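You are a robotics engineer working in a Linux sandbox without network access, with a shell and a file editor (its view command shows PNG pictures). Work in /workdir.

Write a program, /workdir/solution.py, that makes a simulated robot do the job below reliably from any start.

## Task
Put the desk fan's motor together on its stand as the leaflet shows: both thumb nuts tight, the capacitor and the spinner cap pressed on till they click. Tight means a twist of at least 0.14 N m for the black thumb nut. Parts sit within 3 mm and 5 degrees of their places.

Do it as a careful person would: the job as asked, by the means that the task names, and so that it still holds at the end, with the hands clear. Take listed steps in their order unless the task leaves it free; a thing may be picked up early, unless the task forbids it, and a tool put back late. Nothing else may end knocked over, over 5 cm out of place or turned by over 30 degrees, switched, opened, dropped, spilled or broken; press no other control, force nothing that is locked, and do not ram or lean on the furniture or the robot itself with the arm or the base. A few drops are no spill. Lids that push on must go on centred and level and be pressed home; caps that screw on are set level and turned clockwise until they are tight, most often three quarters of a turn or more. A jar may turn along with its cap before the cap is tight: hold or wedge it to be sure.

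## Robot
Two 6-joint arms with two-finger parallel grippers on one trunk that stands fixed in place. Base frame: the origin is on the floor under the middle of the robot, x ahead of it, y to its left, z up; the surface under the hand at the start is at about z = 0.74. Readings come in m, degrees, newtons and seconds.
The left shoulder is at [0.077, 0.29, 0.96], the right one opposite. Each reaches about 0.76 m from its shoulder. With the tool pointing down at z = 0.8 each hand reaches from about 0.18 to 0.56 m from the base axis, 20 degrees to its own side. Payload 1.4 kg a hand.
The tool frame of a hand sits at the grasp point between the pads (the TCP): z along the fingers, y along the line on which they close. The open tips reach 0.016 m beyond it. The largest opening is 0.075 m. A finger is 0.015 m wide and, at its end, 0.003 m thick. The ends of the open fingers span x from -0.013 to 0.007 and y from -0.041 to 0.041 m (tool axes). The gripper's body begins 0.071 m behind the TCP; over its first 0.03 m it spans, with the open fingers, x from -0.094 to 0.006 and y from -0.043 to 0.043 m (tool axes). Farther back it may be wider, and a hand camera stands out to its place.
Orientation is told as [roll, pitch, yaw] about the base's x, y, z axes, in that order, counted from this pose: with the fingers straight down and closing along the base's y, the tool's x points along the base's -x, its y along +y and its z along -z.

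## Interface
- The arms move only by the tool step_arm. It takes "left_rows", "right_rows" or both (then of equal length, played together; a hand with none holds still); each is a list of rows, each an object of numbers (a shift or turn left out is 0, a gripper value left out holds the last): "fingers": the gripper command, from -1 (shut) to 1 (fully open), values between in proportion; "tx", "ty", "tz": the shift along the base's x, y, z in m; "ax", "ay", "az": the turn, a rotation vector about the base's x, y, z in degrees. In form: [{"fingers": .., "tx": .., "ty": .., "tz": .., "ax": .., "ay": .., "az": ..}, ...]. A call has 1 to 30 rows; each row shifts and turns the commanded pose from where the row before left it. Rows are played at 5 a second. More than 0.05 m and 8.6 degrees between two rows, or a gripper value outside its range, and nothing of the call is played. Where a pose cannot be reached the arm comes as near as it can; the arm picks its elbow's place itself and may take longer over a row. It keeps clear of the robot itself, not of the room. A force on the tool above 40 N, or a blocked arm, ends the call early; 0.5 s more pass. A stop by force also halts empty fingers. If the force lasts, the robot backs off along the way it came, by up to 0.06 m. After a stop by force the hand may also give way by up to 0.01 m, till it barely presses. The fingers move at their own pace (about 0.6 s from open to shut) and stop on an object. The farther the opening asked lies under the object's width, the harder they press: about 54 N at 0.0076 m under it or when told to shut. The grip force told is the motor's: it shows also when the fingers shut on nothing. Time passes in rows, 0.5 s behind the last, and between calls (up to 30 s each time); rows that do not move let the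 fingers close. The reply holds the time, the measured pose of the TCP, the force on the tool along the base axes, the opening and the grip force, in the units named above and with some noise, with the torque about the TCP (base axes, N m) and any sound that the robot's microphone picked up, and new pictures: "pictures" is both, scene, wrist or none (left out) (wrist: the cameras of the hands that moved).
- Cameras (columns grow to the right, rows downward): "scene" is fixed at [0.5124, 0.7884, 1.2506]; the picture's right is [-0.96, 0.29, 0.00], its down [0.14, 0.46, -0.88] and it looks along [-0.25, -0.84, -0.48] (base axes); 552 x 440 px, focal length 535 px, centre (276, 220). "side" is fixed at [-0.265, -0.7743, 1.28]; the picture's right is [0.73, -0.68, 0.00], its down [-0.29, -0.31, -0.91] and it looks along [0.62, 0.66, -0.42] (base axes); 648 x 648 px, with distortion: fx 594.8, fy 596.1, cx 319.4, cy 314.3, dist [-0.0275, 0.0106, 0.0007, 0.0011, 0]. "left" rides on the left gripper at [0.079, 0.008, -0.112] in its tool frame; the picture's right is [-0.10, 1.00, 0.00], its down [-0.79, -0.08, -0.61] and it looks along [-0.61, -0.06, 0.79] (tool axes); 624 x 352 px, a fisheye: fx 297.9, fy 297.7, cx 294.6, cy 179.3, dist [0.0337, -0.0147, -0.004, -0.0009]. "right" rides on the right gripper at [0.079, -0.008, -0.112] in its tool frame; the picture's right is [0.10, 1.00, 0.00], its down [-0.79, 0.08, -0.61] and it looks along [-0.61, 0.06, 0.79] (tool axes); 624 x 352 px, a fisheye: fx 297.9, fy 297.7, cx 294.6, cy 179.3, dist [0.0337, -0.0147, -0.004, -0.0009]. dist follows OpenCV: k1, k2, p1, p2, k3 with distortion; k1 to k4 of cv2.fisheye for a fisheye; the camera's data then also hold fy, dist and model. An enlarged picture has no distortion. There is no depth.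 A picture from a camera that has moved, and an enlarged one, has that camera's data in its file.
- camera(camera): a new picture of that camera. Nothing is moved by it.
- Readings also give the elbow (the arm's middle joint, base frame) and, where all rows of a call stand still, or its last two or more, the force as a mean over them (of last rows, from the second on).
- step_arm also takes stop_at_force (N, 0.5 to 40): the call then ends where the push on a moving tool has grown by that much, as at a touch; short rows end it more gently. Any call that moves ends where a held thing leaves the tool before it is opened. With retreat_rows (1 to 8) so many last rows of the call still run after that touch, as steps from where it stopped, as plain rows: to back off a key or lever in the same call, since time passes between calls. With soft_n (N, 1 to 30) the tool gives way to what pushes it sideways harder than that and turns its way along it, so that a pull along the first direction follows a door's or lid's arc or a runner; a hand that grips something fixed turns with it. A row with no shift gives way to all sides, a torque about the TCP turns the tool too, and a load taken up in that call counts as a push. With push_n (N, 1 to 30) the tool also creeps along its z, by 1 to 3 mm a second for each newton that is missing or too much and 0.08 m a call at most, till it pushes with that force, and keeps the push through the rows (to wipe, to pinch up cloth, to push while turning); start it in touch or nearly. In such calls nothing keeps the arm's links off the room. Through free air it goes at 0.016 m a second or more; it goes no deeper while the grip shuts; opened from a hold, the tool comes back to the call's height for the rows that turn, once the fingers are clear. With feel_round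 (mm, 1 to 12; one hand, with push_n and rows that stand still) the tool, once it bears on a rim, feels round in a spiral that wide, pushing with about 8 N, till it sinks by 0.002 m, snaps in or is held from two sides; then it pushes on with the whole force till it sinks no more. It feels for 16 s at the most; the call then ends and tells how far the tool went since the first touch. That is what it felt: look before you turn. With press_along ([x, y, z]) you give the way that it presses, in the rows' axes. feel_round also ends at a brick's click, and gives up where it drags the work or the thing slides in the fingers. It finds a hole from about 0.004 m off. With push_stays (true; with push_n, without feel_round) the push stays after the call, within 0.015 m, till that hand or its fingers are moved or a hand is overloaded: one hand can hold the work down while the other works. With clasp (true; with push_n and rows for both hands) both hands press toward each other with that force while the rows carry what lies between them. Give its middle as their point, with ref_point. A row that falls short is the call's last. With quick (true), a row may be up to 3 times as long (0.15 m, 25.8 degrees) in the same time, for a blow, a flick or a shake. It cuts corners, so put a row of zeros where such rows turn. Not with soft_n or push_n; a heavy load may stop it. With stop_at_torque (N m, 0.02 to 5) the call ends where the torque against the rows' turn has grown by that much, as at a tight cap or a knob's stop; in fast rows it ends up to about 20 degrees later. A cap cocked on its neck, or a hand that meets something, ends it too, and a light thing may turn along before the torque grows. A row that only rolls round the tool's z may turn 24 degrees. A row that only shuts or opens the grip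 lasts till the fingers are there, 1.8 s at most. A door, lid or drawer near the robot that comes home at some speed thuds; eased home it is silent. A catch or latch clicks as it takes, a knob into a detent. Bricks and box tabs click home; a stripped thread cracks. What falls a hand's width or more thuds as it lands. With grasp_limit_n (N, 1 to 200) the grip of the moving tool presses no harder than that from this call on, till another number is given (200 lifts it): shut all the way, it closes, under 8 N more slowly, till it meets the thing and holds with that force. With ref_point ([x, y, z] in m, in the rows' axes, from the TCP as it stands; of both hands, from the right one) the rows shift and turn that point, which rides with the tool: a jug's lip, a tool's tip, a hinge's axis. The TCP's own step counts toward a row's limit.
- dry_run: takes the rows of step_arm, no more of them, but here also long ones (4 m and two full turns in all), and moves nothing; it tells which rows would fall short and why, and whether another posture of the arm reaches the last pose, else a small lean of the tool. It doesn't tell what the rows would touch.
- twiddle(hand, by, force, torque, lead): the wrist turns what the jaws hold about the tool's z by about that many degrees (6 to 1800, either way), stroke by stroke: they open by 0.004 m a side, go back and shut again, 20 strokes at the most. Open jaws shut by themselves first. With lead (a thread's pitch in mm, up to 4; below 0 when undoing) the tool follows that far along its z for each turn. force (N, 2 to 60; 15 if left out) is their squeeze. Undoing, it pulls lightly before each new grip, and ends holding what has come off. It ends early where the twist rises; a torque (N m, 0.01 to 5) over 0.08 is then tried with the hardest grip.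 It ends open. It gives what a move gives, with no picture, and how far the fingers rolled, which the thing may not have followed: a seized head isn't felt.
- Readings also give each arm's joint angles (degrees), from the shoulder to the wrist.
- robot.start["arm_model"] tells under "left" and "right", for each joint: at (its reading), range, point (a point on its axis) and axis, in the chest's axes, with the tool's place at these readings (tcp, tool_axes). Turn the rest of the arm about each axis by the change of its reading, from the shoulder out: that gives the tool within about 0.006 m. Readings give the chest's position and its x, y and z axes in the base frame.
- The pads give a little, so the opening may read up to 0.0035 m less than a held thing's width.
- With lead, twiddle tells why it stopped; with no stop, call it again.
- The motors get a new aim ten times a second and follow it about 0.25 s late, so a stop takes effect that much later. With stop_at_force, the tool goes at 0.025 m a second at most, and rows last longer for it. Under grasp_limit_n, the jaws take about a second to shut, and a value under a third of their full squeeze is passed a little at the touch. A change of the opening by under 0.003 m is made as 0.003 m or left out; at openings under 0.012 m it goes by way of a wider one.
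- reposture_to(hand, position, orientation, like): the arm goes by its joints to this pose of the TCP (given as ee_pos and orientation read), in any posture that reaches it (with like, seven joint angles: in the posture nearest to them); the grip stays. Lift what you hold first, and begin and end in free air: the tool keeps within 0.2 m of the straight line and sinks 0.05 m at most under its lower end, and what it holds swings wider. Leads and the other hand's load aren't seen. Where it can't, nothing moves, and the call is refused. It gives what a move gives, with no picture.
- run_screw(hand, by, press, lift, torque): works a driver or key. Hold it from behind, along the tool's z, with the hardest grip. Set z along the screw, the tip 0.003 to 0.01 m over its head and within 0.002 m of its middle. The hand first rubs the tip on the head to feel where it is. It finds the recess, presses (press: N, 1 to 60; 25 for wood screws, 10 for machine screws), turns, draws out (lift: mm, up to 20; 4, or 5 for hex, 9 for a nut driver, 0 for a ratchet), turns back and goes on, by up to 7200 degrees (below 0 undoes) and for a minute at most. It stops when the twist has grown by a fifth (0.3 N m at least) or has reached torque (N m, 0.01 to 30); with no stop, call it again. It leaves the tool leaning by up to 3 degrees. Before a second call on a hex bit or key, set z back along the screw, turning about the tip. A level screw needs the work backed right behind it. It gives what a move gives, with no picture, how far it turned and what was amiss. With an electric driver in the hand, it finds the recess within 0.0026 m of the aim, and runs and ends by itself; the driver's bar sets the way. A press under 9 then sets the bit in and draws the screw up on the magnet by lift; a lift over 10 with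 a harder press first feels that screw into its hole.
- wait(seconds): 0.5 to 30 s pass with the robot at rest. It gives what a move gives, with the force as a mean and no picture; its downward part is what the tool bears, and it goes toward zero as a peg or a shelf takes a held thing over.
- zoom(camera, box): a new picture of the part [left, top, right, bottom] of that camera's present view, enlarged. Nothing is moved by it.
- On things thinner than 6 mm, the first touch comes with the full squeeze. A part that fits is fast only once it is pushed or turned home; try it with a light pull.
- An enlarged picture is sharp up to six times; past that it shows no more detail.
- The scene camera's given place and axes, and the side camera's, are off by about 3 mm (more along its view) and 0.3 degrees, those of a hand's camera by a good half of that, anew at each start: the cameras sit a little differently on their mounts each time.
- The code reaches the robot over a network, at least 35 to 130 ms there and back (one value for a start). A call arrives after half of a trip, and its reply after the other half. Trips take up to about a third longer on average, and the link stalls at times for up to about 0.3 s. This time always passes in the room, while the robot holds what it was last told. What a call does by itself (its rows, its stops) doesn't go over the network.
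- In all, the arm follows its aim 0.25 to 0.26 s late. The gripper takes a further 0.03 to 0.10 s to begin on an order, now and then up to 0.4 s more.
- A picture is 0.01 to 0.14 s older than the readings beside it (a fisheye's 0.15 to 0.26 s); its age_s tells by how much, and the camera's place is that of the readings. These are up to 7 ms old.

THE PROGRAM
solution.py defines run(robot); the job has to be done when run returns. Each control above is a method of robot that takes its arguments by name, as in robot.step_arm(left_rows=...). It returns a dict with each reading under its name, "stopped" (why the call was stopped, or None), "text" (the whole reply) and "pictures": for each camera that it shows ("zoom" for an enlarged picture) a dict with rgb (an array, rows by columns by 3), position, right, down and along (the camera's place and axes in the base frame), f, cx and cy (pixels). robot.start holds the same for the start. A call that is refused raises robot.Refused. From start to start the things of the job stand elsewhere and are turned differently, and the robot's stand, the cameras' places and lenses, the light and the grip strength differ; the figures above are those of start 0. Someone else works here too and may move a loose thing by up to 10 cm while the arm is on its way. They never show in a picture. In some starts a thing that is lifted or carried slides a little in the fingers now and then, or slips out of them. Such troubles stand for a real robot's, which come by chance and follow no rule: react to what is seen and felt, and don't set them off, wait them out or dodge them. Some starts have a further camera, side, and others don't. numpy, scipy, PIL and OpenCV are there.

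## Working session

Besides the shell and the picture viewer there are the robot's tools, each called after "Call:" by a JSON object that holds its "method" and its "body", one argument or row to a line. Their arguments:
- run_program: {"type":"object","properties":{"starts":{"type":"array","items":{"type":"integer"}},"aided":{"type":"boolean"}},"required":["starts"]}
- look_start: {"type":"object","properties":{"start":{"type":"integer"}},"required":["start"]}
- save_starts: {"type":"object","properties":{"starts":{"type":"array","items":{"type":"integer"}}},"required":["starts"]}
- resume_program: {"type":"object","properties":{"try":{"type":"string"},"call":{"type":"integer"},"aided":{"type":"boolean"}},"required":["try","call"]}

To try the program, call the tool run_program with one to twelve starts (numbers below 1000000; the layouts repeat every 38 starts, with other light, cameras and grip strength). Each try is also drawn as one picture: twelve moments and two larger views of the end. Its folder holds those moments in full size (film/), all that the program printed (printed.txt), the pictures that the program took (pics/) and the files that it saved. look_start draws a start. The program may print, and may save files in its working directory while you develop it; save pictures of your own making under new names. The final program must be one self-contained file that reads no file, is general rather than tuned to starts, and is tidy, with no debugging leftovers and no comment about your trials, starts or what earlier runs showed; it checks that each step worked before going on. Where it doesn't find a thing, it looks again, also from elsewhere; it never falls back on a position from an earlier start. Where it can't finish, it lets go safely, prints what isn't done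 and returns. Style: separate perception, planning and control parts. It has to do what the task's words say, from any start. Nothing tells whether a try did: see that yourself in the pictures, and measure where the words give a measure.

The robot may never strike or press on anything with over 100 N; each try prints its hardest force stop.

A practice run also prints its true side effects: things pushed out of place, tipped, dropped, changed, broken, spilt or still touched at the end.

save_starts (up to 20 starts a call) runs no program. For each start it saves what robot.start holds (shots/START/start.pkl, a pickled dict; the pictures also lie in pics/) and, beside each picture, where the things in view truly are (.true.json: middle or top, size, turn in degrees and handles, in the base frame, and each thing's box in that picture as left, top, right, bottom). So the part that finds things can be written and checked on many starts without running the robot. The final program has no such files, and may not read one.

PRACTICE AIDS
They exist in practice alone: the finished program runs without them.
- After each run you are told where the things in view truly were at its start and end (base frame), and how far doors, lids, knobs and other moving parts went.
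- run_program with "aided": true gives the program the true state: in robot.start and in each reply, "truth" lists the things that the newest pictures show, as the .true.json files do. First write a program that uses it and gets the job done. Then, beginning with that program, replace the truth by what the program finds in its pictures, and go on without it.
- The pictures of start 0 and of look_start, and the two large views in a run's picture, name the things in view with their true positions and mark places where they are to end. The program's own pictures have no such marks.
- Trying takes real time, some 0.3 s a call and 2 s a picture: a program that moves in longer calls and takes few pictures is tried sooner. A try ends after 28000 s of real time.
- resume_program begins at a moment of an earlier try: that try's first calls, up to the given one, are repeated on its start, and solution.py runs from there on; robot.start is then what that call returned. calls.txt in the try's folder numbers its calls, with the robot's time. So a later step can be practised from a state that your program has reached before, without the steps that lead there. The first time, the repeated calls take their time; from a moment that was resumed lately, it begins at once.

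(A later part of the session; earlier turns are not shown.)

```bash
cd /workdir && cat src/20_fit.py src/25_find.py
```

```text
# ======================================================================================
# Perception
# ======================================================================================

class Picture:
    """A picture with its lens and the pose of its camera (x right, y down, z ahead)."""

    def __init__(self, data):
        self.rgb = data.get("rgb")
        axes = np.array([data["right"], data["down"], data["along"]], float).T
        self.pose = pose(data["position"], Rotation.from_matrix(axes).as_matrix())
        self.focal = np.array([data["f"], data.get("fy", data["f"])], float)
        self.centre = np.array([data["cx"], data["cy"]], float) - 0.5
        self.fisheye = data.get("model") == "fisheye"
        self.dist = np.array(data.get("dist", np.zeros(5)), float)
        self.size = np.array(self.rgb.shape[1::-1])
        self.blockers = []
        self._gradients = {}

    @property
    def eye(self):
        return self.pose[:3, 3]

    def _bend(self, r):
        """Distance from the picture's centre, in focal lengths, of a ray r = tan(angle) off the axis."""
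        k = self.dist
        if self.fisheye:
            a = np.arctan(r)
            return a * (1 + k[0] * a ** 2 + k[1] * a ** 4 + k[2] * a ** 6 + k[3] * a ** 8)
        return r * (1 + k[0] * r ** 2 + k[1] * r ** 4)

    def project(self, points):
        local = (np.atleast_2d(points) - self.eye) @ self.pose[:3, :3]
        flat = local[:, :2] / np.maximum(local[:, 2:], 1e-4)
        r = np.maximum(np.linalg.norm(flat, axis=1, keepdims=True), 1e-9)
        return self.centre + self.focal * flat * self._bend(r) / r

    def rays(self, pixels):
        flat = (np.atleast_2d(pixels) - self.centre) / self.focal
        bent = np.maximum(np.linalg.norm(flat, axis=1, keepdims=True), 1e-9)
        table = np.tan(np.linspace(0, 1.4, 4000))
        r = np.interp(bent, self._bend(table), table)
        return unit(np.c_[flat * r / bent, np.ones(len(flat))]) @ self.pose[:3, :3].T

    def at_height(self, pixels, z):
        """Where the rays through these pixels meet the level z."""
        rays = self.rays(pixels)
        return self.eye + rays * (z - self.eye[2]) / np.minimum(rays[:, 2:], -0.02)

    def contains(self, pixels, margin=2):
        return np.all((pixels >= margin) & (pixels <= self.size - 1 - margin), axis=1)

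    def pixels_per_metre(self, point):
        across = unit(np.cross(point - self.eye, self.pose[:3, 1]))
        return float(np.linalg.norm(np.diff(self.project([point, point + MM * across]), axis=0)) / MM)

    def hidden(self, points, others=()):
        """Whether the hands or the other things, as (shape, pose), hide these points."""
        result = np.zeros(len(points), bool)
        for shape, T in list(self.blockers) + list(others):
            back = inverse(T)
            result |= shape.blocks(carry(back, points), carry(back, self.eye))
        return result

    def gradients(self, blur=1.0):
        """Products of the colour gradients (xx, xy, yy), in units of the picture's grain."""
        if blur not in self._gradients:
            image = cv2.GaussianBlur(np.sqrt(self.rgb.astype(np.float32) + 12), (0, 0), blur)
            gx = cv2.Scharr(image, cv2.CV_32F, 1, 0, scale=1 / 32)
            gy = cv2.Scharr(image, cv2.CV_32F, 0, 1, scale=1 / 32)
            tensor = np.dstack([(gx * gx).sum(2), (gx * gy).sum(2), (gy * gy).sum(2)])
            grain = max(np.percentile(tensor[::3, ::3, 0] + tensor[::3, ::3, 2], 35), (0.025 / blur) ** 2)
            self._gradients[blur] = (tensor / grain).astype(np.float32)
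        return self._gradients[blur]


def edge_strength(tensor, normals):
    """From 0 to 1: how clearly the picture has an edge across these normals. Also the plain gradient."""
    nx, ny = normals[..., 0], normals[..., 1]
    across = np.maximum(tensor[..., 0] * nx * nx + 2 * tensor[..., 1] * nx * ny + tensor[..., 2] * ny * ny, 1e-9)
    aligned = across / (tensor[..., 0] + tensor[..., 2] + 1e-6)
    return across / (across + 12.0) * np.clip((aligned - 0.7) / 0.2, 0, 1), np.sqrt(across)


class Outline:
    """The edges of a shape at a pose as they would show in a picture."""

    def __init__(self, picture, shape, T, others=(), most=700):
        index = shape.edges_seen_from(carry(inverse(T), picture.eye))
        pixels = picture.project(carry(T, shape.points[index]))
        whole = shape.lengths[index].sum()
        index = index[picture.contains(pixels, 3)]
        index = index[~picture.hidden(carry(T, shape.points[index]), others)]
        self.share = shape.lengths[index].sum() / max(whole, 1e-9)
        self.index = index[::1 + len(index) // most]
        self.picture, self.shape = picture, shape
        self.place(T)

    def place(self, T):
        self.points = carry(T, self.shape.points[self.index])
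        self.pixels = self.picture.project(self.points)
        tangents = self.shape.tangents[self.index] @ T[:3, :3].T
        along = self.picture.project(self.points + 1e-4 * tangents) - self.pixels
        self.normals = unit(along[:, ::-1] * (1, -1))
        self.weights = np.linalg.norm(along, axis=1) / 1e-4 * self.shape.lengths[self.index]

    def slopes(self):
        """How far each edge point moves across its edge, in pixels for a metre along each axis."""
        moved = [self.picture.project(self.points + 1e-4 * axis) - self.pixels for axis in np.eye(3)]
        return np.einsum("kij,ij->ik", np.array(moved), self.normals) / 1e-4

    def matches(self, reach, blur=1.0):
        """Offsets and strengths of the picture's edges along each normal, within reach pixels."""
        steps = np.arange(-np.ceil(reach) - 1, np.ceil(reach) + 1.1, max(0.5, blur / 2))
        grid = (self.pixels[:, None] + steps[None, :, None] * self.normals[:, None]).astype(np.float32)
        tensor = cv2.remap(self.picture.gradients(blur), grid[..., 0], grid[..., 1], cv2.INTER_LINEAR)
        strength, size = edge_strength(tensor, self.normals[:, None])
        before, here, after = size[:, :-2], size[:, 1:-1], size[:, 2:]
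        peak = (here > before) & (here >= after)
        finer = 0.5 * (before - after) / np.minimum(before - 2 * here + after, -1e-9)
        strength = np.where(peak, strength[:, 1:-1] * (here / (size.max(1, keepdims=True) + 1e-9)) ** 0.3, 0)
        offsets = steps[1:-1] + np.where(peak, finer, 0) * (steps[1] - steps[0])
        best = np.argsort(-strength, axis=1)[:, :4]
        return np.take_along_axis(offsets, best, 1), np.take_along_axis(strength, best, 1)

    def support(self, tolerance=1.2):
        """For each edge point, from 0 to 1: how well the picture bears it out."""
        offsets, strength = self.matches(3 * tolerance)
        return (strength * np.exp(-0.5 * (offsets / tolerance) ** 2)).max(1)

    def explained(self):
        """The length in pixels of the picture's edges that lie on the outline, less some for those that are missing."""
        canvas, support = np.zeros(self.picture.size[::-1], np.float32), self.support()
        halves = self.normals[:, ::-1] * (0.5, -0.5) * self.weights[:, None]
        for k in np.argsort(support):
            ends = np.round(4 * (self.pixels[k] + (halves[k], -halves[k]))).astype(int).tolist()
            cv2.line(canvas, *ends, float(support[k]) - 0.35, 2, shift=2)
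        return float(canvas.sum()) / 3


class Fit:
    """A pose found in pictures, how well its edges are borne out (score, 0 to 1), the share of them
    that is in view, and the information matrix of its twist."""

    def __init__(self, T, score=0.0, share=0.0, information=None):
        self.pose, self.score, self.share = T, score, share
        self.information = np.zeros((6, 6)) if information is None else information


def fit_edges(pictures, shape, T, reach, belief=None, others=()):
    """Moves the shape from the pose T, which is up to reach (m) off, onto the edges in the pictures.

    belief is (pose, information matrix): what is known of the pose without the pictures.
    """
    believed, firmness = belief or (T, np.linalg.inv(doubt_of(0.03, 15)))
    scales = [picture.pixels_per_metre(T[:3, 3]) for picture in pictures]
    widths = [max(reach * max(scales) / 2, 1.5)]
    while widths[-1] > 0.9:
        widths.append(max(widths[-1] * 0.55, 0.8))
    outlines, information = [], np.zeros((6, 6))
    for stage, widest in enumerate(widths + [0.8]):
        if stage % 2 == 0 or stage == len(widths):
            outlines = [Outline(picture, shape, T, others) for picture in pictures]
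        terms = []
        for outline, scale in zip(outlines, scales):
            if len(outline.index) < 8:
                continue
            width = max(widest * scale / max(scales), 0.8)
            outline.place(T)
            slopes = outline.slopes()
            jacobian = np.c_[slopes, np.cross(outline.points - T[:3, 3], slopes)]
            terms.append((jacobian, outline.weights, width, *outline.matches(2.5 * width, 2.0 if width > 4 else 1.0)))
        if not terms:
            return Fit(T)
        twist, lead = np.zeros(6), twist_between(T, believed)
        for _ in range(8):
            information, pull = np.zeros((6, 6)), firmness @ lead
            for jacobian, weights, width, offsets, strength in terms:
                odds = strength * np.exp(-0.5 * ((offsets - (jacobian @ twist)[:, None]) / width) ** 2)
                odds *= (weights / (12 * width ** 2) / (odds.sum(1) + 0.15))[:, None]
                information += jacobian.T @ (jacobian * odds.sum(1)[:, None])
                pull += jacobian.T @ (odds * offsets).sum(1)
            twist = np.linalg.solve(information + firmness, pull)
        T = nudged(T, twist)
    outlines = [outline for outline in outlines if len(outline.index) >= 8]
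    for outline in outlines:
        outline.place(T)
    score = np.average(np.concatenate([outline.support() for outline in outlines]),
                       weights=np.concatenate([outline.weights for outline in outlines]))
    return Fit(T, float(score), max(outline.share for outline in outlines), information)


def slide_outlines(picture, shape, guesses, reach, others=(), keep=4, grain=0.5 * MM):
    """Slides the outline of each guess over the picture by up to reach (m); gives the best poses."""
    scale = picture.pixels_per_metre(guesses[0][:3, 3])
    cell = max(2, int(round(grain * scale)))
    span = int(np.ceil(reach * scale / cell))
    tensor = picture.gradients(1.0 if cell < 4 else 2.0)
    maps = []
    for angle in np.arange(12) * np.pi / 12:
        strength, size = edge_strength(tensor, np.array([np.cos(angle), np.sin(angle)], np.float32))
        strength = cv2.dilate(strength * size / (size + 4), np.ones((cell + 1, cell + 1), np.uint8))
        strength = cv2.GaussianBlur(strength[cell // 2::cell, cell // 2::cell], (0, 0), 0.7)
        maps.append(np.pad(strength - 0.6 * cv2.blur(strength, (11, 11)), span + 1))
    found = []
    for T in guesses:
        outline = Outline(picture, shape, T, others, most=260)
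        if len(outline.index) < 12:
            continue
        bins = np.round(np.arctan2(outline.normals[:, 1], outline.normals[:, 0]) * 12 / np.pi).astype(int) % 12
        total = np.zeros((2 * span + 1, 2 * span + 1), np.float32)
        for (u, v), k, weight in zip((outline.pixels // cell).astype(int) + 1, bins, outline.weights):
            total += np.float32(weight) * maps[k][v:v + 2 * span + 1, u:u + 2 * span + 1]
        v, u = np.unravel_index(total.argmax(), total.shape)
        old, new = picture.rays(picture.project(T[:3, 3]) + [(0, 0), ((u - span) * cell, (v - span) * cell)])
        moved = pose(picture.eye + new * np.linalg.norm(T[:3, 3] - picture.eye), swing(old, new) @ T[:3, :3])
        found.append((total.max() / outline.weights.sum() * outline.share ** 0.3, moved))
    return [T for _, T in sorted(found, key=lambda item: -item[0])[:keep]]
# Colours: log(R / G), log(B / G) and the log of G against the table's; first the means, then the spreads.
PALETTE = {
    "wood": (0.16, -0.29, -0.08, 0.05, 0.05, 0.17), "dark wood": (0.30, -0.31, -0.60, 0.05, 0.07, 0.22),
    "pale blue": (-0.17, 0.11, -0.12, 0.04, 0.04, 0.22), "blue": (-0.35, 0.18, -0.38, 0.07, 0.05, 0.20),
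    "teal": (-0.82, -0.04, -0.15, 0.20, 0.06, 0.30), "yellow": (0.13, -1.00, -0.10, 0.07, 0.28, 0.30),
    "bronze": (0.42, -0.72, -0.70, 0.12, 0.20, 0.45), "red": (0.85, -0.02, -1.10, 0.25, 0.08, 0.40),
    "rust": (0.82, -0.20, -0.90, 0.10, 0.05, 0.25), "black": (0.00, 0.02, -1.20, 0.08, 0.12, 0.40),
    "grey": (0.01, -0.01, -0.38, 0.06, 0.08, 0.18), "white": (0.04, -0.07, 0.02, 0.04, 0.06, 0.24)}
GROUNDS = ("wood", "dark wood", "pale blue", "blue")


def colours_in(rgb):
    """For each colour of the palette: how likely each pixel is to have it."""
    red, green, blue = cv2.split(np.log(cv2.GaussianBlur(rgb.astype(np.float32), (0, 0), 0.7) + 8))
    wooden = (np.abs(red - green - 0.15) < 0.1) & (np.abs(blue - green + 0.3) < 0.12)
    light = np.percentile(green[wooden] if wooden.mean() > 0.01 else green, 85)
    features = np.dstack([red - green, blue - green, green - light])
    odds = {name: (1 + np.sum(((features - np.float32(row[:3])) / np.float32(row[3:])) ** 2, 2) / 8) ** -5.5
            / float(np.prod(row[3:])) for name, row in PALETTE.items()}
    total = sum(odds.values()) + 0.05
    return {name: value / total for name, value in odds.items()}


def silhouette(size, shape, flatten):
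    """A mask of the shape; flatten takes its points to pixels."""
    mask = np.zeros(size[::-1], np.uint8)
    for solid in shape.solids:
        corners = np.clip(flatten(solid.corners), -2000, 2000)
        cv2.fillConvexPoly(mask, cv2.convexHull(np.round(corners * 8).astype(np.int32)), 1, shift=3)
    return mask


def contrast_weights(mask, width):
    """Weights that give the mean in the mask less the mean in a band round it."""
    band = cv2.dilate(mask, cv2.getStructuringElement(cv2.MORPH_ELLIPSE, (2 * width + 1,) * 2)) - mask
    return np.float32(mask / max(mask.sum(), 1) - band / max(band.sum(), 1))


class Colours:
    """What the colours of a wide picture say."""

    def __init__(self, picture):
        self.picture, self.shares = picture, colours_in(picture.rgb)
        grid = np.stack(np.meshgrid(*[np.arange(2, count, 4) for count in picture.size]), -1)
        hands = picture.hidden(picture.at_height(grid.reshape(-1, 2), TABLE))
        hands = cv2.resize(np.float32(hands.reshape(grid.shape[:2])), picture.size)
        self.hands = cv2.dilate(hands, np.ones((7, 7), np.uint8)) > 0.2

    def mask(self, shape, T):
        return silhouette(self.picture.size, shape, lambda points: self.picture.project(carry(T, points)))

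    def evidence(self, kind, others=()):
        """For each pixel: 1 for the kind's colours, 0 for the ground and a little for all else."""
        unsure = 0.15 if kind.seats else 0.45
        own = sum(self.shares[name] for name in kind.colours)
        ground = sum(self.shares[name] for name in GROUNDS if name not in kind.colours)
        taken = self.hands | np.any([self.mask(*body) for body in others], axis=0)
        return np.float32(np.where(taken, unsure, own + unsure * (1 - own - ground)))

    def agreement(self, evidence, shape, T):
        """Up to 1: how well the evidence fills the shape's silhouette and stops at it."""
        return float(np.sum(evidence * contrast_weights(self.mask(shape, T), 4)))

    def bears_out(self, evidence, kind, T):
        """Whether the colours at a fit are those of the kind. The stator is told from the shell by its windings."""
        mask = self.mask(kind.shape, T)
        wound = np.sum(self.shares["bronze"] * mask) > 0.08 * mask.sum()
        return self.agreement(evidence, kind.shape, T) > 0.19 and kind is not (SHELL if wound else STATOR)

    def sightings(self, evidence, kind, region, count=3):
        """Upright poses in the region (its lowest and highest x and y) at which the kind may be; the best first."""
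        shape = kind.shape
        span = np.linalg.norm(shape.corners[:, :2], axis=1)
        foot = BOARD_TOP if kind.seats else TABLE
        cell = max(1.5 * MM, span.max() / 20)
        half, yaws = int(span.max() / cell) + 4, np.arange(0, 360 / kind.fold, 6) if kind.fold else [0]
        grid = np.stack(np.meshgrid(*[np.arange(low - half * cell, high + half * cell, cell) for low, high in region.T]), -1)
        level = foot + shape.corners[span > 0.8 * span.max(), 2].mean()
        pixels = self.picture.project(np.c_[grid.reshape(-1, 2), np.full(grid.size // 2, level)])
        seen = cv2.remap(evidence, np.float32(pixels.reshape(grid.shape)), None, cv2.INTER_LINEAR,
                         borderValue=float(evidence[self.hands].mean()))
        masks = [silhouette((2 * half + 1,) * 2, shape, lambda points: (points @ yawed(yaw).T)[:, :2] / cell + half)
                 for yaw in yaws]
        scores = np.array([cv2.matchTemplate(seen, contrast_weights(mask, 3), cv2.TM_CCORR) for mask in masks])
        best, found = scores.max(0), []
        best[best < cv2.dilate(best, np.ones((3, 3), np.uint8))] = -1
        best[[0, -1]] = best[:, [0, -1]] = -1
        for _ in range(count):
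            v, u = np.unravel_index(best.argmax(), best.shape)
            found.append((float(best[v, u]), pose((*grid[v + half, u + half], foot), yawed(yaws[scores[:, v, u].argmax()]))))
            cv2.circle(best, (int(u), int(v)), half, -1.0, -1)
        return found


def lettering(picture, T):
    """How much of the capacitor's top face is dark with print; None if that face doesn't show well."""
    points = carry(T, np.array(list(itertools.product(np.arange(-4, 4.1, 0.5), np.arange(-14, 14.1, 0.25), [25]))) * MM)
    pixels = picture.project(points)
    shown = picture.contains(pixels) & ~picture.hidden(points)
    if T[:3, 2] @ unit(picture.eye - points.mean(0)) < 0.3 or shown.mean() < 0.5:
        return None
    u, v = np.round(pixels[shown]).astype(int).T
    red = picture.rgb[v, u, 0]
    return float(np.mean(red < 0.72 * np.percentile(red, 75)))
```

```bash
cd /workdir && cat src/30_kin.py src/35_world.py src/40_eyes.py
```

```text
# ======================================================================================
# Arm model
# ======================================================================================

TOOL_DOWN = np.diag([-1.0, 1.0, -1.0])


def tool_rotation(yaw, lean=0.0):
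    """The tool's axes with the fingers down and leaning away from the camera, then turned by yaw."""
    return turns(UP, np.radians(yaw)) @ turns([0, -1.0, 0], np.radians(lean)) @ TOOL_DOWN


class Chain:
    """The arm as its motors know it: a turning base, three parallel joints and a wrist of two.

    Joint angles are in radians; all methods take one of a kind or a stack.
    """

    def __init__(self, model, chest):
        real = [k for k, axis in enumerate(model["axis"]) if np.linalg.norm(axis) > 0.5]
        self.real = real
        self.at = np.radians(model["at"])[real]
        self.limits = np.radians(model["range"])[real]
        self.points = np.array(model["point"])[real] + chest
        self.axes = unit(np.array(model["axis"])[real])
        self.tool = pose(np.array(model["tcp"]) + chest,
                         Rotation.from_matrix(np.array(model["tool_axes"]).T).as_matrix())
        self.outward = np.cross(self.axes[1], UP)
        wrist = self.points[4] + self.axes[4] * ((self.points[5] - self.points[4]) @ self.axes[4])
        self.wrist = carry(inverse(self.tool), wrist)
        plane = (np.vstack([self.points[1:4], wrist]) - self.points[0]) @ (self.outward + 1j * UP)
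        self.shoulder, self.links = plane[0], np.diff(plane)

    def frames(self, q):
        """The tool's pose, and a point on each joint's axis and its direction."""
        q = np.asarray(q, float)
        T, points, axes = np.broadcast_to(np.eye(4), q.shape[:-1] + (4, 4)), [], []
        for k, (point, axis) in enumerate(zip(self.points, self.axes)):
            points.append(carry(T, point))
            axes.append(T[..., :3, :3] @ axis)
            rotation = turns(axis, q[..., k] - self.at[k])
            T = T @ pose(point - rotation @ point, rotation)
        return T @ self.tool, np.stack(points, -2), np.stack(axes, -2)

    def forward(self, q):
        return self.frames(q)[0]

    def solve(self, T):
        """Joint angles for a tool pose, elbow up, whatever the limits; nan beyond the arm's length."""
        def angle(a, b, axis):
            return np.arctan2(np.cross(a, b) @ axis, np.sum(a * b, -1) - (a @ axis) * (b @ axis))

        pitch, side, roll = self.axes[3:]
        wrist = carry(T, self.wrist) - self.points[0]
        base = angle(self.outward, wrist, self.axes[0])
        rest = turns(self.axes[0], -base) @ T[..., :3, :3] @ self.tool[:3, :3].T
        pointing = rest @ roll
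        level = np.cross(side, pitch) * np.sign(np.cross(side, pitch) @ roll)
        aside = (np.arcsin(np.clip(pointing @ pitch, -1, 1)) * np.sign(np.cross(side, level) @ pitch)
                 - angle(level, roll, side))
        bow = angle(turns(side, aside) @ roll, pointing, pitch)
        spin = angle(side, turns(side, -aside) @ turns(pitch, -bow) @ rest @ side, roll)
        upper, fore, hand = self.links
        span = np.hypot(wrist[..., 0], wrist[..., 1]) + 1j * wrist[..., 2] - self.shoulder - hand * np.exp(-1j * bow)
        cosine = (abs(span) ** 2 + abs(upper) ** 2 - abs(fore) ** 2) / (2 * abs(span) * abs(upper))
        raised = abs(upper) * np.exp(1j * (np.angle(span) + np.arccos(np.where(np.abs(cosine) < 1, cosine, np.nan))))
        with np.errstate(invalid="ignore"):
            first, second = -np.angle(raised / upper), -np.angle((span - raised) / fore)
        q = self.at + np.stack([base, first, second - first, bow - second, aside, spin], -1)
        middle = self.limits.mean(1)
        return middle + wrap(q - middle, 2 * np.pi)

    def elbow_room(self, q):
        """How far the hand is from the robot's shelf, from the arm's foot and from the upper arm."""
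        T, points, _ = self.frames(q)
        balls = carry(T, [(0.074, 0, -0.131), (-0.028, 0, -0.06), (-0.06, 0, -0.08)])
        shelf = np.linalg.norm(balls - np.clip(balls, (-0.1, -0.42, 0.81), (0.15, 0.42, 0.86)), axis=-1)
        foot = distance_to_line(balls, self.points[0] - 0.04 * UP, self.points[0] + 0.045 * UP) - 0.022
        upper = distance_to_line(balls, points[..., 1:2, :], points[..., 2:3, :]) - 0.031
        return (np.minimum(shelf, np.minimum(foot, upper)) - (0.039, 0.08, 0.08)).min(-1)

    def slack(self, q):
        """How far, in degrees, the posture is from a joint's limit, the stretched elbow and the robot itself."""
        stretched = self.at[2] + np.angle(self.links[1] / self.links[0])
        margins = np.minimum(q - self.limits[:, 0], self.limits[:, 1] - q).min(-1)
        margins = np.degrees(np.minimum(margins, (q[..., 2] - stretched) / 2 - 0.1))
        return np.nan_to_num(np.minimum(margins, self.elbow_room(q) / (2 * MM) - 2), nan=-90.0)

    def loads(self, q):
        """The torques of the arm's own weight on its joints (N m)."""
        T, points, axes = self.frames(q)
        centres = [(points[..., k, :] + points[..., k + 1, :]) / 2 for k in range(1, 5)] + [carry(T, (-0.035, 0, -0.1))]
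        torques = np.zeros(np.shape(q))
        for last, (mass, centre) in enumerate(zip((1.3, 1.0, 0.45, 0.4, 0.75), centres), 2):
            moments = np.cross(centre[..., None, :] - points[..., :last, :], -9.81 * mass * UP)
            torques[..., :last] += np.sum(moments * axes[..., :last, :], -1)
        return torques


class TrueArm:
    """Where the tool really is for given joint readings.

    Its errors: the joints' zeros (6), their give under the arm's weight (4), the play in them, which
    changes as they move (6), the place of the base (6) and that of the tool on the wrist (6).
    The first joint bears no weight, so it trails its motor by its backlash either way.
    """

    ZERO, GIVE, PLAY, BASE, TOOL = slice(0, 6), slice(6, 10), slice(10, 16), slice(16, 22), slice(22, 28)
    PLAY_SIZE = np.radians([0.06, 0.05, 0.05, 0.12, 0.12, 0.12])
    BACKLASH = np.radians(0.12)

    def __init__(self, chain):
        self.chain, self.trail = chain, 0.0
        self.errors = np.zeros(28)
        self.errors[self.GIVE] = np.radians([0.03, 0.03, 0.5, 0.4])
        self.doubt = np.r_[np.radians([1.5, 0.6, 1.0, 3.0, 1.3, 2.6, 0.05, 0.12, 0.45, 0.5]), self.PLAY_SIZE,
                           np.array([6, 4, 3]) * MM, np.radians([0.25, 0.35, 0.1]),
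                           np.full(3, 0.6 * MM), np.radians([0.2] * 3)]

    def _bent(self, q):
        bend = self.errors[self.ZERO] + self.errors[self.PLAY]
        return bend + np.r_[0, self.errors[self.GIVE], 0] * self.chain.loads(q) - self.trail * np.eye(6)[0]

    def follow(self, motion):
        """Takes note of a motion of the joints."""
        self.trail = float(np.clip(self.trail + motion[0], -self.BACKLASH, self.BACKLASH))

    def _ends(self):
        foot = self.chain.points[0]
        return nudged(pose(foot), self.errors[self.BASE]) @ pose(-foot), nudged(np.eye(4), self.errors[self.TOOL])

    def forward(self, q):
        base, tool = self._ends()
        return base @ self.chain.forward(q + self._bent(q)) @ tool

    def solve(self, T):
        """The joint readings at which the tool is really at T."""
        base, tool = self._ends()
        real = self.chain.solve(inverse(base) @ T @ inverse(tool))
        return real - self._bent(real - self._bent(real))

    def slopes(self, q, point):
        """The twist, at a point that rides with the tool, for a unit of each error."""
        T, points, axes = self.chain.frames(q + self._bent(q))
        joints = np.r_[np.cross(axes, point - points).T, axes.T]
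        return np.c_[joints, (joints * self.chain.loads(q))[:, 1:5], joints, lever(point - points[0]),
                     lever(point - T[:3, 3]) @ both(T[:3, :3])]

# ======================================================================================
# What is believed of the room
# ======================================================================================

KINDS = (STAND, SMALL_BOARD, LARGE_BOARD, BUSH, STATOR, ROTOR, COLLAR, SHELL, NUT, NUT, CAPACITOR, BLADE, CAP)
STATES = 2 * 28 + 6 * len(KINDS)


class Room:
    pose = np.eye(4)

    def slopes(self, point):
        return np.zeros((6, STATES))


ROOM = Room()


def read_pose(readings, side):
    rotation = Rotation.from_euler("xyz", readings[side + "_orientation"], degrees=True).as_matrix()
    return pose(readings[side + "_ee_pos"], rotation @ TOOL_DOWN)


class Hand:
    """An arm's joint readings (q), its opening, its camera's place on it and what it holds."""

    def __init__(self, side, start, states):
        self.side, self.states = side, states
        self.chain = Chain(start["arm_model"][side], np.array(start["chest position"]))
        self.model = TrueArm(self.chain)
        self.base = self.chain.points[0]
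        self.lens = Picture(start["pictures"][side])
        self.told_mount = inverse(read_pose(start, side)) @ self.lens.pose
        self.mount = self.told_mount
        self.q, self.gap = self.chain.solve(read_pose(start, side)), start[side + "_finger_gap"]
        self.q_when_seen = self.q
        self.load, self.width = None, 0.0

    @property
    def pose(self):
        return self.model.forward(self.q)

    def bodies(self):
        T = self.pose
        return [(hand_shape(self.gap), T), (CAMERA_BODY, T)]

    def slopes(self, point):
        out = np.zeros((6, STATES))
        out[:, self.states] = self.model.slopes(self.q, point)
        return out

    def correct(self, step):
        self.model.errors += step[self.states]


class Thing:
    """A thing of the job. Its pose is kept in the frame of its parent: the room, the stand or a hand.

    While it is missing, that pose is where it was last known to be. Tried are the tool's poses at which it was not to be had.
    """

    def __init__(self, kind, states):
        self.kind, self.shape, self.states = kind, kind.shape, states
        self.parent, self.local = ROOM, None
        self.missing, self.fitted, self.tried = True, False, []

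    @property
    def found(self):
        return self.local is not None

    @property
    def pose(self):
        return self.parent.pose @ self.local

    @property
    def centre(self):
        return carry(self.pose, self.kind.middle)

    def slopes(self, point):
        out = self.parent.slopes(point)
        out[:, self.states] = lever(point - self.pose[:3, 3]) @ both(self.parent.pose[:3, :3])
        return out

    def correct(self, step):
        if self.found:
            self.local = nudged(self.local, step[self.states])


class World:
    """A Kalman filter over the errors of both arms and the poses of the things."""

    def __init__(self, start):
        self.hands = [Hand(side, start, slice(28 * k, 28 * k + 28)) for k, side in enumerate(("left", "right"))]
        self.things = [Thing(kind, slice(56 + 6 * k, 62 + 6 * k)) for k, kind in enumerate(KINDS)]
        self.landmarks, self.parts = self.things[:3], self.things[3:]
        self.stand, *self.boards = self.landmarks
        self.workplace = np.array([(0.25, -0.55), (0.68, 0.5)])
        self.keep_out, self.fixtures = [(UNKNOWN_TABLE, np.eye(4))], [(ROBOT_SHELF, np.eye(4))]
        self.covariance = np.diag(np.r_[np.tile(self.hands[0].model.doubt, 2), np.zeros(STATES - 56)] ** 2)

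    def of_kind(self, kind):
        return [thing for thing in self.things if thing.kind is kind]

    def loose_parts(self, *left_out):
        return [part for part in self.parts if part.found and part.parent is ROOM and part not in left_out]

    def mark_out(self):
        """Sets the workplace round the boards. Behind them stand the leaflet and things that are not part of the job."""
        small, large = (board.centre for board in self.boards)
        self.workplace = np.array([(small[0] - 0.195, large[1] - 0.22), (small[0] + 0.18, small[1] + 0.12)])
        behind = max(carry(thing.pose, thing.shape.hull)[:, 0].max() for thing in self.landmarks)
        self.fixtures[1:] = [(LEAFLET, pose((behind + 8 * MM, small[1], 0))), (CLOTH, pose(small * (1, 1, 0)))]

    def bodies(self, *left_out):
        return [(thing.shape, thing.pose) for thing in self.things if thing.found and thing not in left_out]

    def around(self, thing, T):
        """The other things as they would stand if this one were at T."""
        return [(other.shape, T @ other.local if other.parent is thing else other.pose)
                for other in self.things if other.found and not other.missing and other is not thing]

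    def place(self, thing, parent, T, doubt):
        """Starts afresh with the thing at T on its parent; doubt is a covariance in the room's axes."""
        thing.parent, thing.local, thing.missing = parent, inverse(parent.pose) @ T, False
        self.covariance[thing.states, :] = self.covariance[:, thing.states] = 0
        self.loosen(thing, doubt)

    def place_flat(self, thing, T, shift, spin):
        """Starts afresh with a thing that stands on the table."""
        flat = pose((*T[:2, 3], TABLE), yawed(heading(T[:3, 0])))
        self.place(thing, ROOM, flat, doubt_of((shift, shift, 0.3 * MM), 0.05, spin))

    def sits(self, thing, seat):
        """Whether a part is on its seat, or a nut on the thread over it."""
        T, nut = inverse(self.stand.pose) @ thing.pose, thing.kind is NUT
        x, y, z = carry(T, thing.kind.middle) - carry(seat, thing.kind.middle)
        tilt = min(tilt_of(T), 180 - tilt_of(T)) if thing.kind.two_way else tilt_of(T)
        return np.hypot(x, y) < 2.8 * MM and -3 * MM < z < (8 if nut else 2) * MM and tilt < (10 if nut else 4.5)

    def loosen(self, thing, doubt, pivot=None):
        """Allows for a shift of the thing and a turn about the pivot, or else about its middle."""
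        slopes = both(thing.parent.pose[:3, :3].T) @ lever(thing.pose[:3, 3] - (thing.centre if pivot is None else pivot))
        self.covariance[thing.states, thing.states] += slopes @ doubt @ slopes.T

    def rest_flat(self, thing):
        """Takes in that a thing stands flat on the table or on a board, if it looks so."""
        T = thing.pose
        flat = turned_about(T, thing.centre, swing(T[:3, 2], UP * np.sign(T[2, 2])))
        drop = min((level - lowest(thing.shape, flat) for level in (TABLE, BOARD_TOP)), key=abs)
        if thing.kind is not ROTOR and abs(drop) < 3 * MM and abs(T[2, 2]) > np.cos(np.radians(2.5)):
            self.observe(thing, ROOM, raised(flat, drop), np.linalg.inv(doubt_of((1, 1, 0.3 * MM), 0.25, 1000)))

    def _slopes(self, thing, observer):
        point = thing.pose[:3, 3]
        return thing.slopes(point) - observer.slopes(point)

    def doubt(self, thing, observer):
        """Covariance of the thing's pose as it would show to the observer."""
        slopes = self._slopes(thing, observer)
        return slopes @ self.covariance @ slopes.T

    def forget_play(self, hand):
        """The farther an arm has moved since its last picture, the less is known of the play in it."""
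< truncated lines 314-318 >
...ariance[:, play] *= kept
        self.covariance[play, play] += (1 - kept ** 2) * TrueArm.PLAY_SIZE ** 2
        hand.q_when_seen = hand.q

    def observe(self, thing, observer, T, information):
        """Takes in that the thing shows at T from where the observer is believed to be."""
        seen, axes = inverse(observer.pose) @ T, observer.pose[:3, :3]
        done = np.zeros(STATES)
        for _ in range(3):
            turned = both(observer.pose[:3, :3] @ axes.T)
            weight, slopes = turned @ information @ turned.T, self._slopes(thing, observer)
            shared = self.covariance @ slopes.T
            gain = shared @ np.linalg.solve(weight @ slopes @ shared + np.eye(6), weight)
            step = gain @ (twist_between(thing.pose, observer.pose @ seen) + slopes @ done) - done
            for item in self.hands + self.things:
                item.correct(step)
            done += step
        self.covariance -= gain @ shared.T
        self.covariance = (self.covariance + self.covariance.T) / 2
# ======================================================================================
# Measuring things with the hand cameras
# ======================================================================================

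GOOD_FIT, FAIR_FIT = 0.5, 0.42
GOOD_SIGHTING = 0.27


class Setback(Exception):
    """A step has not worked out and has to be begun anew."""


class Unsure(Setback):
    """The part in the hand has to be put down and taken anew."""


def sober(fit, thing, eye):
    """The information in a fit, less what small faults of the shape and the lens take from it."""
    shape, T = thing.shape, fit.pose
    centre = carry(T, shape.centre)
    distance = np.linalg.norm(centre - eye)
    depth = distance * (0.001 + 0.08 * MM / shape.radius)
    floor = doubt_of((0.1 * MM, 0.1 * MM, depth), 0.06 + np.degrees(0.08 * MM / shape.radius),
                     frame=swing(UP, centre - eye))
    if thing.kind.fold == 0:
        floor += doubt_of(0, 0, 90, T[:3, :3])
    floor = lever(T[:3, 3] - centre) @ floor @ lever(T[:3, 3] - centre).T
    return np.linalg.solve(np.eye(6) + fit.information @ floor, fit.information)


def reach_of(shape, T, doubt):
    """How far the shape's edges may lie from where they are expected."""
    moves = [lever(corner - T[:3, 3])[:3] for corner in carry(T, shape.hull[::max(1, len(shape.hull) // 12)])]
    return 2.5 * np.sqrt(max(np.linalg.eigvalsh(move @ doubt @ move.T)[-1] for move in moves))


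def attitudes(kind):
    """Rotations that stand for the ways in which a loose thing may lie: flat on a level, and leaning on something."""
    def spun(rotation, step):
        return [yawed(a) @ rotation for a in range(0, 180 if kind.two_way or kind.fold else 360, step)]

    def leaning(degrees, count):
        return [about(yawed(a)[0], degrees) for a in np.linspace(0, 360, count, endpoint=False)]

    lying = [way for side in kind.sides for way in spun(side, 15)]
    if kind.fold == 0:
        upright, tilted = [np.eye(3)], leaning(22, 8) + leaning(45, 10) + leaning(68, 12)
        if not kind.two_way:
            upright, tilted = upright + leaning(180, 1), tilted + leaning(115, 12) + leaning(155, 8)
        return upright + lying, tilted
    upright = [yawed(a) for a in np.arange(0, 360 / kind.fold, 10)]
    if kind.tumbles:
        faces = [about((0, 1, 0), a) for a in (25, -25, 65, 115)]
        faces += [about((1, 0, 0), a) @ face for a in (18, -18) for face in (np.eye(3), kind.sides[0])]
        faces += [about((1, 0, 0), a) @ kind.sides[0] for a in (38, -38)]
        return upright + lying, [way for face in faces for way in spun(face, 15)]
    return upright, [lean @ way for way in upright for lean in leaning(11, 5) if kind.seats]


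def mismatch(kind, A, B):
    """How far apart two poses of a kind are, as far as its outline tells: its middle in metres, and degrees."""
    ways = np.concatenate([kind.alike, kind.alike @ kind.flip]) if kind is CAPACITOR else kind.alike
    axes = slice(0, 3) if kind.fold else slice(2, 3)
    cosine = np.einsum("kij,ij->kj", (A @ ways)[:, :3, axes], B[:3, axes]).min(1).max()
    return np.linalg.norm(carry(A, kind.middle) - carry(B, kind.middle)), np.degrees(np.arccos(min(cosine, 1)))


class Eyes:
    def __init__(self, robot, world):
        self.robot, self.world = robot, world
        self.random = np.random.default_rng(0)

    def adopt(self, hand, data):
        picture = Picture(data)
        picture.hand = hand
        hand.q = hand.chain.solve(picture.pose @ inverse(hand.told_mount))
        self.world.forget_play(hand)
        return self.aligned(picture)

    def aligned(self, picture):
        """Puts the picture's camera where it is now believed to be."""
        picture.pose = picture.hand.pose @ picture.hand.mount
        picture.blockers = [body for hand in self.world.hands for body in hand.bodies()[:1 + (hand is not picture.hand)]]
        return picture

    def wide(self, hand):
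        return self.adopt(hand, self.robot.camera(camera=hand.side)["pictures"][hand.side])

    def zoom(self, hand, points, margin):
        """An enlarged picture of these points and the margin (m) around them; None if they are out of view."""
        lens = hand.lens
        lens.pose = hand.pose @ hand.mount
        pixels = lens.project(points)
        margin *= lens.pixels_per_metre(np.mean(points, axis=0))
        low, high = np.maximum(pixels.min(0) - margin, 0), np.minimum(pixels.max(0) + margin, lens.size)
        if np.any(high - low < 8):
            return None
        half = np.minimum(np.maximum((high - low) / 2, 52), lens.size / 2)
        middle = np.clip((low + high) / 2, half, lens.size - half)
        corners = [int(round(value)) for value in np.r_[middle - half, middle + half]]
        return self.adopt(hand, self.robot.zoom(camera=hand.side, box=corners)["pictures"]["zoom"])

    def close_up(self, hand, thing):
        doubt = self.world.doubt(thing, hand)
        margin = reach_of(thing.shape, thing.pose, doubt) + 3 * MM
        return self.zoom(hand, carry(thing.pose, thing.shape.hull), margin)

    def match(self, picture, thing):
        """The best fit of a thing near where it is expected."""
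        self.aligned(picture)
        shape, T, others = thing.shape, thing.pose, self.world.around(thing, thing.pose)
        doubt = self.world.doubt(thing, picture.hand)
        reach = reach_of(shape, T, doubt)
        belief = T, np.linalg.inv(4 * doubt + doubt_of(0.5 * MM, 0.5))
        fits = [fit_edges([picture], shape, T, min(reach + 0.5 * MM, 4 * MM), belief, others)]
        if reach > 4 * MM or (fits[0].score < 0.8 and thing.kind.seats):
            twists = self.random.multivariate_normal(np.zeros(6), doubt, int(np.clip(reach / MM, 12, 30)))
            guesses = [T] + [nudged(T, twist) for twist in twists]
            starts = slide_outlines(picture, shape, guesses, reach + MM, others, 3, max(0.5 * MM, shape.radius / 100))
            rest = np.clip(shape.radius / 15, 1.2 * MM, 4 * MM)
            fits += [fit_edges([picture], shape, start, rest, belief, others) for start in starts]
        return max(fits, key=lambda fit: fit.score)

    def accept(self, picture, thing, fit):
        self.world.observe(thing, picture.hand, fit.pose, sober(fit, thing, picture.eye))

    def measure(self, hand, thing, picture=None, least=GOOD_FIT):
        """Looks at a thing where it is expected and takes in what shows.

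        Tells whether it was there; None if too little of it can be seen from here."""
        picture = picture or self.close_up(hand, thing)
        others = self.world.around(thing, thing.pose)
        if picture is None or Outline(self.aligned(picture), thing.shape, thing.pose, others).share < 0.12:
            return None
        fit = self.match(picture, thing)
        if fit.score >= least and fit.share >= 0.12:
            self.accept(picture, thing, fit)
            return True
        return False

    def watch_stand(self, hand):
        """Measures the stand, which may have been nudged; where it is hidden, the boards tell where the hand is."""
        stand = self.world.stand
        for shift, spin, least in ((0.3 * MM, 0.15, GOOD_FIT), (5 * MM, 4, FAIR_FIT)):
            self.world.loosen(stand, doubt_of((shift, shift, 0), 0, spin))
            seen = self.measure(hand, stand, least=least)
            if seen is None:
                self.scan(hand)
            if seen is not False:
                return
        stand.missing = True
        raise Setback("the stand is not where it was")

    def watch_load(self, hand):
        """Measures the part in a hand, which may have slid or turned between the pads."""
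        if hand.gap < hand.width - 5 * MM:
            raise Setback("it has slipped out of the fingers")
        for shift, degrees, least in ((0.6 * MM, 1.5, GOOD_FIT), (4 * MM, 12, FAIR_FIT)):
            doubt = doubt_of((shift, 0.1 * MM, shift), (0.3, degrees), 0.3, hand.pose[:3, :3])
            self.world.loosen(hand.load, doubt, carry(hand.pose, PAD))
            if self.measure(hand, hand.load, least=least):
                return
        raise Unsure("it has shifted in the fingers")

    def calibrate(self, picture):
        """Finds the camera's true place on the hand from the open fingers in a wide picture."""
        hand = picture.hand
        picture.blockers = []
        belief = hand.pose, np.linalg.inv(doubt_of(2 * MM, 0.15))
        fit = fit_edges([picture], hand_shape(hand.gap), hand.pose, 5 * MM, belief)
        if fit.score > GOOD_FIT:
            hand.mount = inverse(fit.pose) @ picture.pose
        return fit

    def identify(self, picture, thing, guess, reach):
        """The best fit of a thing that lies any way up, with its middle within reach of where the guess has it."""
        self.aligned(picture)
        shape, middle, others = thing.shape, thing.kind.middle, self.world.around(thing, guess)
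        centre, grain = carry(guess, middle), max(0.5 * MM, shape.radius / 60)
        best, most = Fit(guess), 0.0
        for rotations, give, favour in zip(attitudes(thing.kind), (1.0, 12.0), (1.06, 1.0)):
            guesses = [pose(centre - rotation @ middle, rotation) for rotation in rotations]
            starts = slide_outlines(picture, shape, guesses, reach, others, 5, grain) if guesses else []
            firmness = np.linalg.inv(doubt_of(5 * MM, give if thing.kind.seats else 3.0, 20))
            for T in starts + [guess] * (give == 1.0 or tilt_of(guess) > 3):
                up = min(rotations, key=lambda way: -way[2] @ T[2, :3])[2]
                belief = pose(T[:3, 3], T[:3, :3] @ swing(up, T[2, :3])) if give == 1.0 else T, firmness
                others = self.world.around(thing, T)
                fit = fit_edges([picture], shape, T, max(2 * MM, shape.radius / 8), belief, others)
                merit = favour * Outline(picture, shape, fit.pose, others, 5000).explained() if fit.score else 0.0
                if merit > most:
                    best, most = fit, merit
        return best

    def take_up(self, picture, thing, fit):
        """Starts the belief of a thing afresh from a fit."""
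        if thing.kind.seats:
            self.world.place(thing, ROOM, fit.pose, doubt_of(30 * MM, 20))
        else:
            self.world.place_flat(thing, fit.pose, 0.1, 20)
        self.accept(picture, thing, fit)

    def discover(self, colours, thing):
        """Looks for a missing thing by its colours, and then for its edges; gives the points that remain in doubt."""
        world, kind, wide = self.world, thing.kind, self.aligned(colours.picture)
        known = [(part.shape, part.pose) for part in world.parts if not part.missing and part.parent is not thing]
        evidence = colours.evidence(kind, known + ([(STAND_TOP, world.stand.pose)] if kind.seats else []))
        doubtful = []
        for score, guess in colours.sightings(evidence, kind, world.workplace):
            if score < GOOD_SIGHTING:
                break
            centre = carry(guess, kind.middle)
            doubtful.append(centre)
            if kind.seats and np.linalg.norm(centre - wide.eye) > 0.42:
                continue
            margin = 14 * MM + 0.6 * kind.shape.radius * bool(kind.sides)
            close = wide if thing in world.boards else self.zoom(wide.hand, carry(guess, kind.shape.hull), margin)
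            fit = self.identify(close, thing, guess, 8 * MM + kind.shape.radius / 8) if close else Fit(guess)
            height = lowest(kind.shape, fit.pose) - TABLE
            least = GOOD_FIT + 0.05 - 0.4 * max(score - 0.55, 0)
            if (fit.score > least and fit.share > 0.5 and (not kind.seats or -15 * MM < height < 30 * MM)
                    and colours.bears_out(evidence, kind, fit.pose)):
                self.take_up(close, thing, fit)
                return []
        return doubtful

    def scan(self, hand, wanted=()):
        """Takes a wide picture, in which it measures the landmarks and looks for the wanted things.

        Gives each thing that is still missing with the points at which it may be."""
        picture = self.wide(hand)
        for landmark in self.world.landmarks:
            if not landmark.missing:
                self.measure(hand, landmark, picture)
        wanted = sorted((thing for thing in wanted if thing.missing), key=lambda t: (t is not self.world.stand, -t.shape.radius))
        colours = Colours(self.aligned(picture)) if wanted else None
        return [(thing, point) for thing in wanted for point in self.discover(colours, thing)]

    def review(self, hand, thing):
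        """Makes out afresh how a part lies. Tells whether that bears out what was believed, and gives the picture."""
        picture = self.zoom(hand, [thing.centre], 1.15 * thing.shape.radius + 10 * MM)
        fit = self.identify(picture, thing, thing.pose, 8 * MM) if picture else Fit(thing.pose)
        if fit.score < GOOD_FIT or fit.share < 0.3:
            thing.missing = True
            return False, picture
        distance, degrees = mismatch(thing.kind, fit.pose, thing.pose)
        self.world.loosen(thing, doubt_of(1 * MM, 2))
        if distance < 12 * MM and degrees < 8:
            near = self.match(picture, thing)
            if near.score > fit.score - 0.08:
                self.accept(picture, thing, near)
                return True, picture
        self.take_up(picture, thing, fit)
        return False, picture

    def read_label(self, picture, capacitor):
        """Takes the capacitor's printed face for its top; tells whether that face or the one opposite was in view."""
        top, bottom = (lettering(self.aligned(picture), capacitor.pose @ way) for way in (np.eye(4), CAPACITOR.flip))
        if (top is not None and top < 0.09) or (bottom is not None and bottom > 0.09):
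            capacitor.local = capacitor.local @ CAPACITOR.flip
        return top is not None or bottom is not None
```

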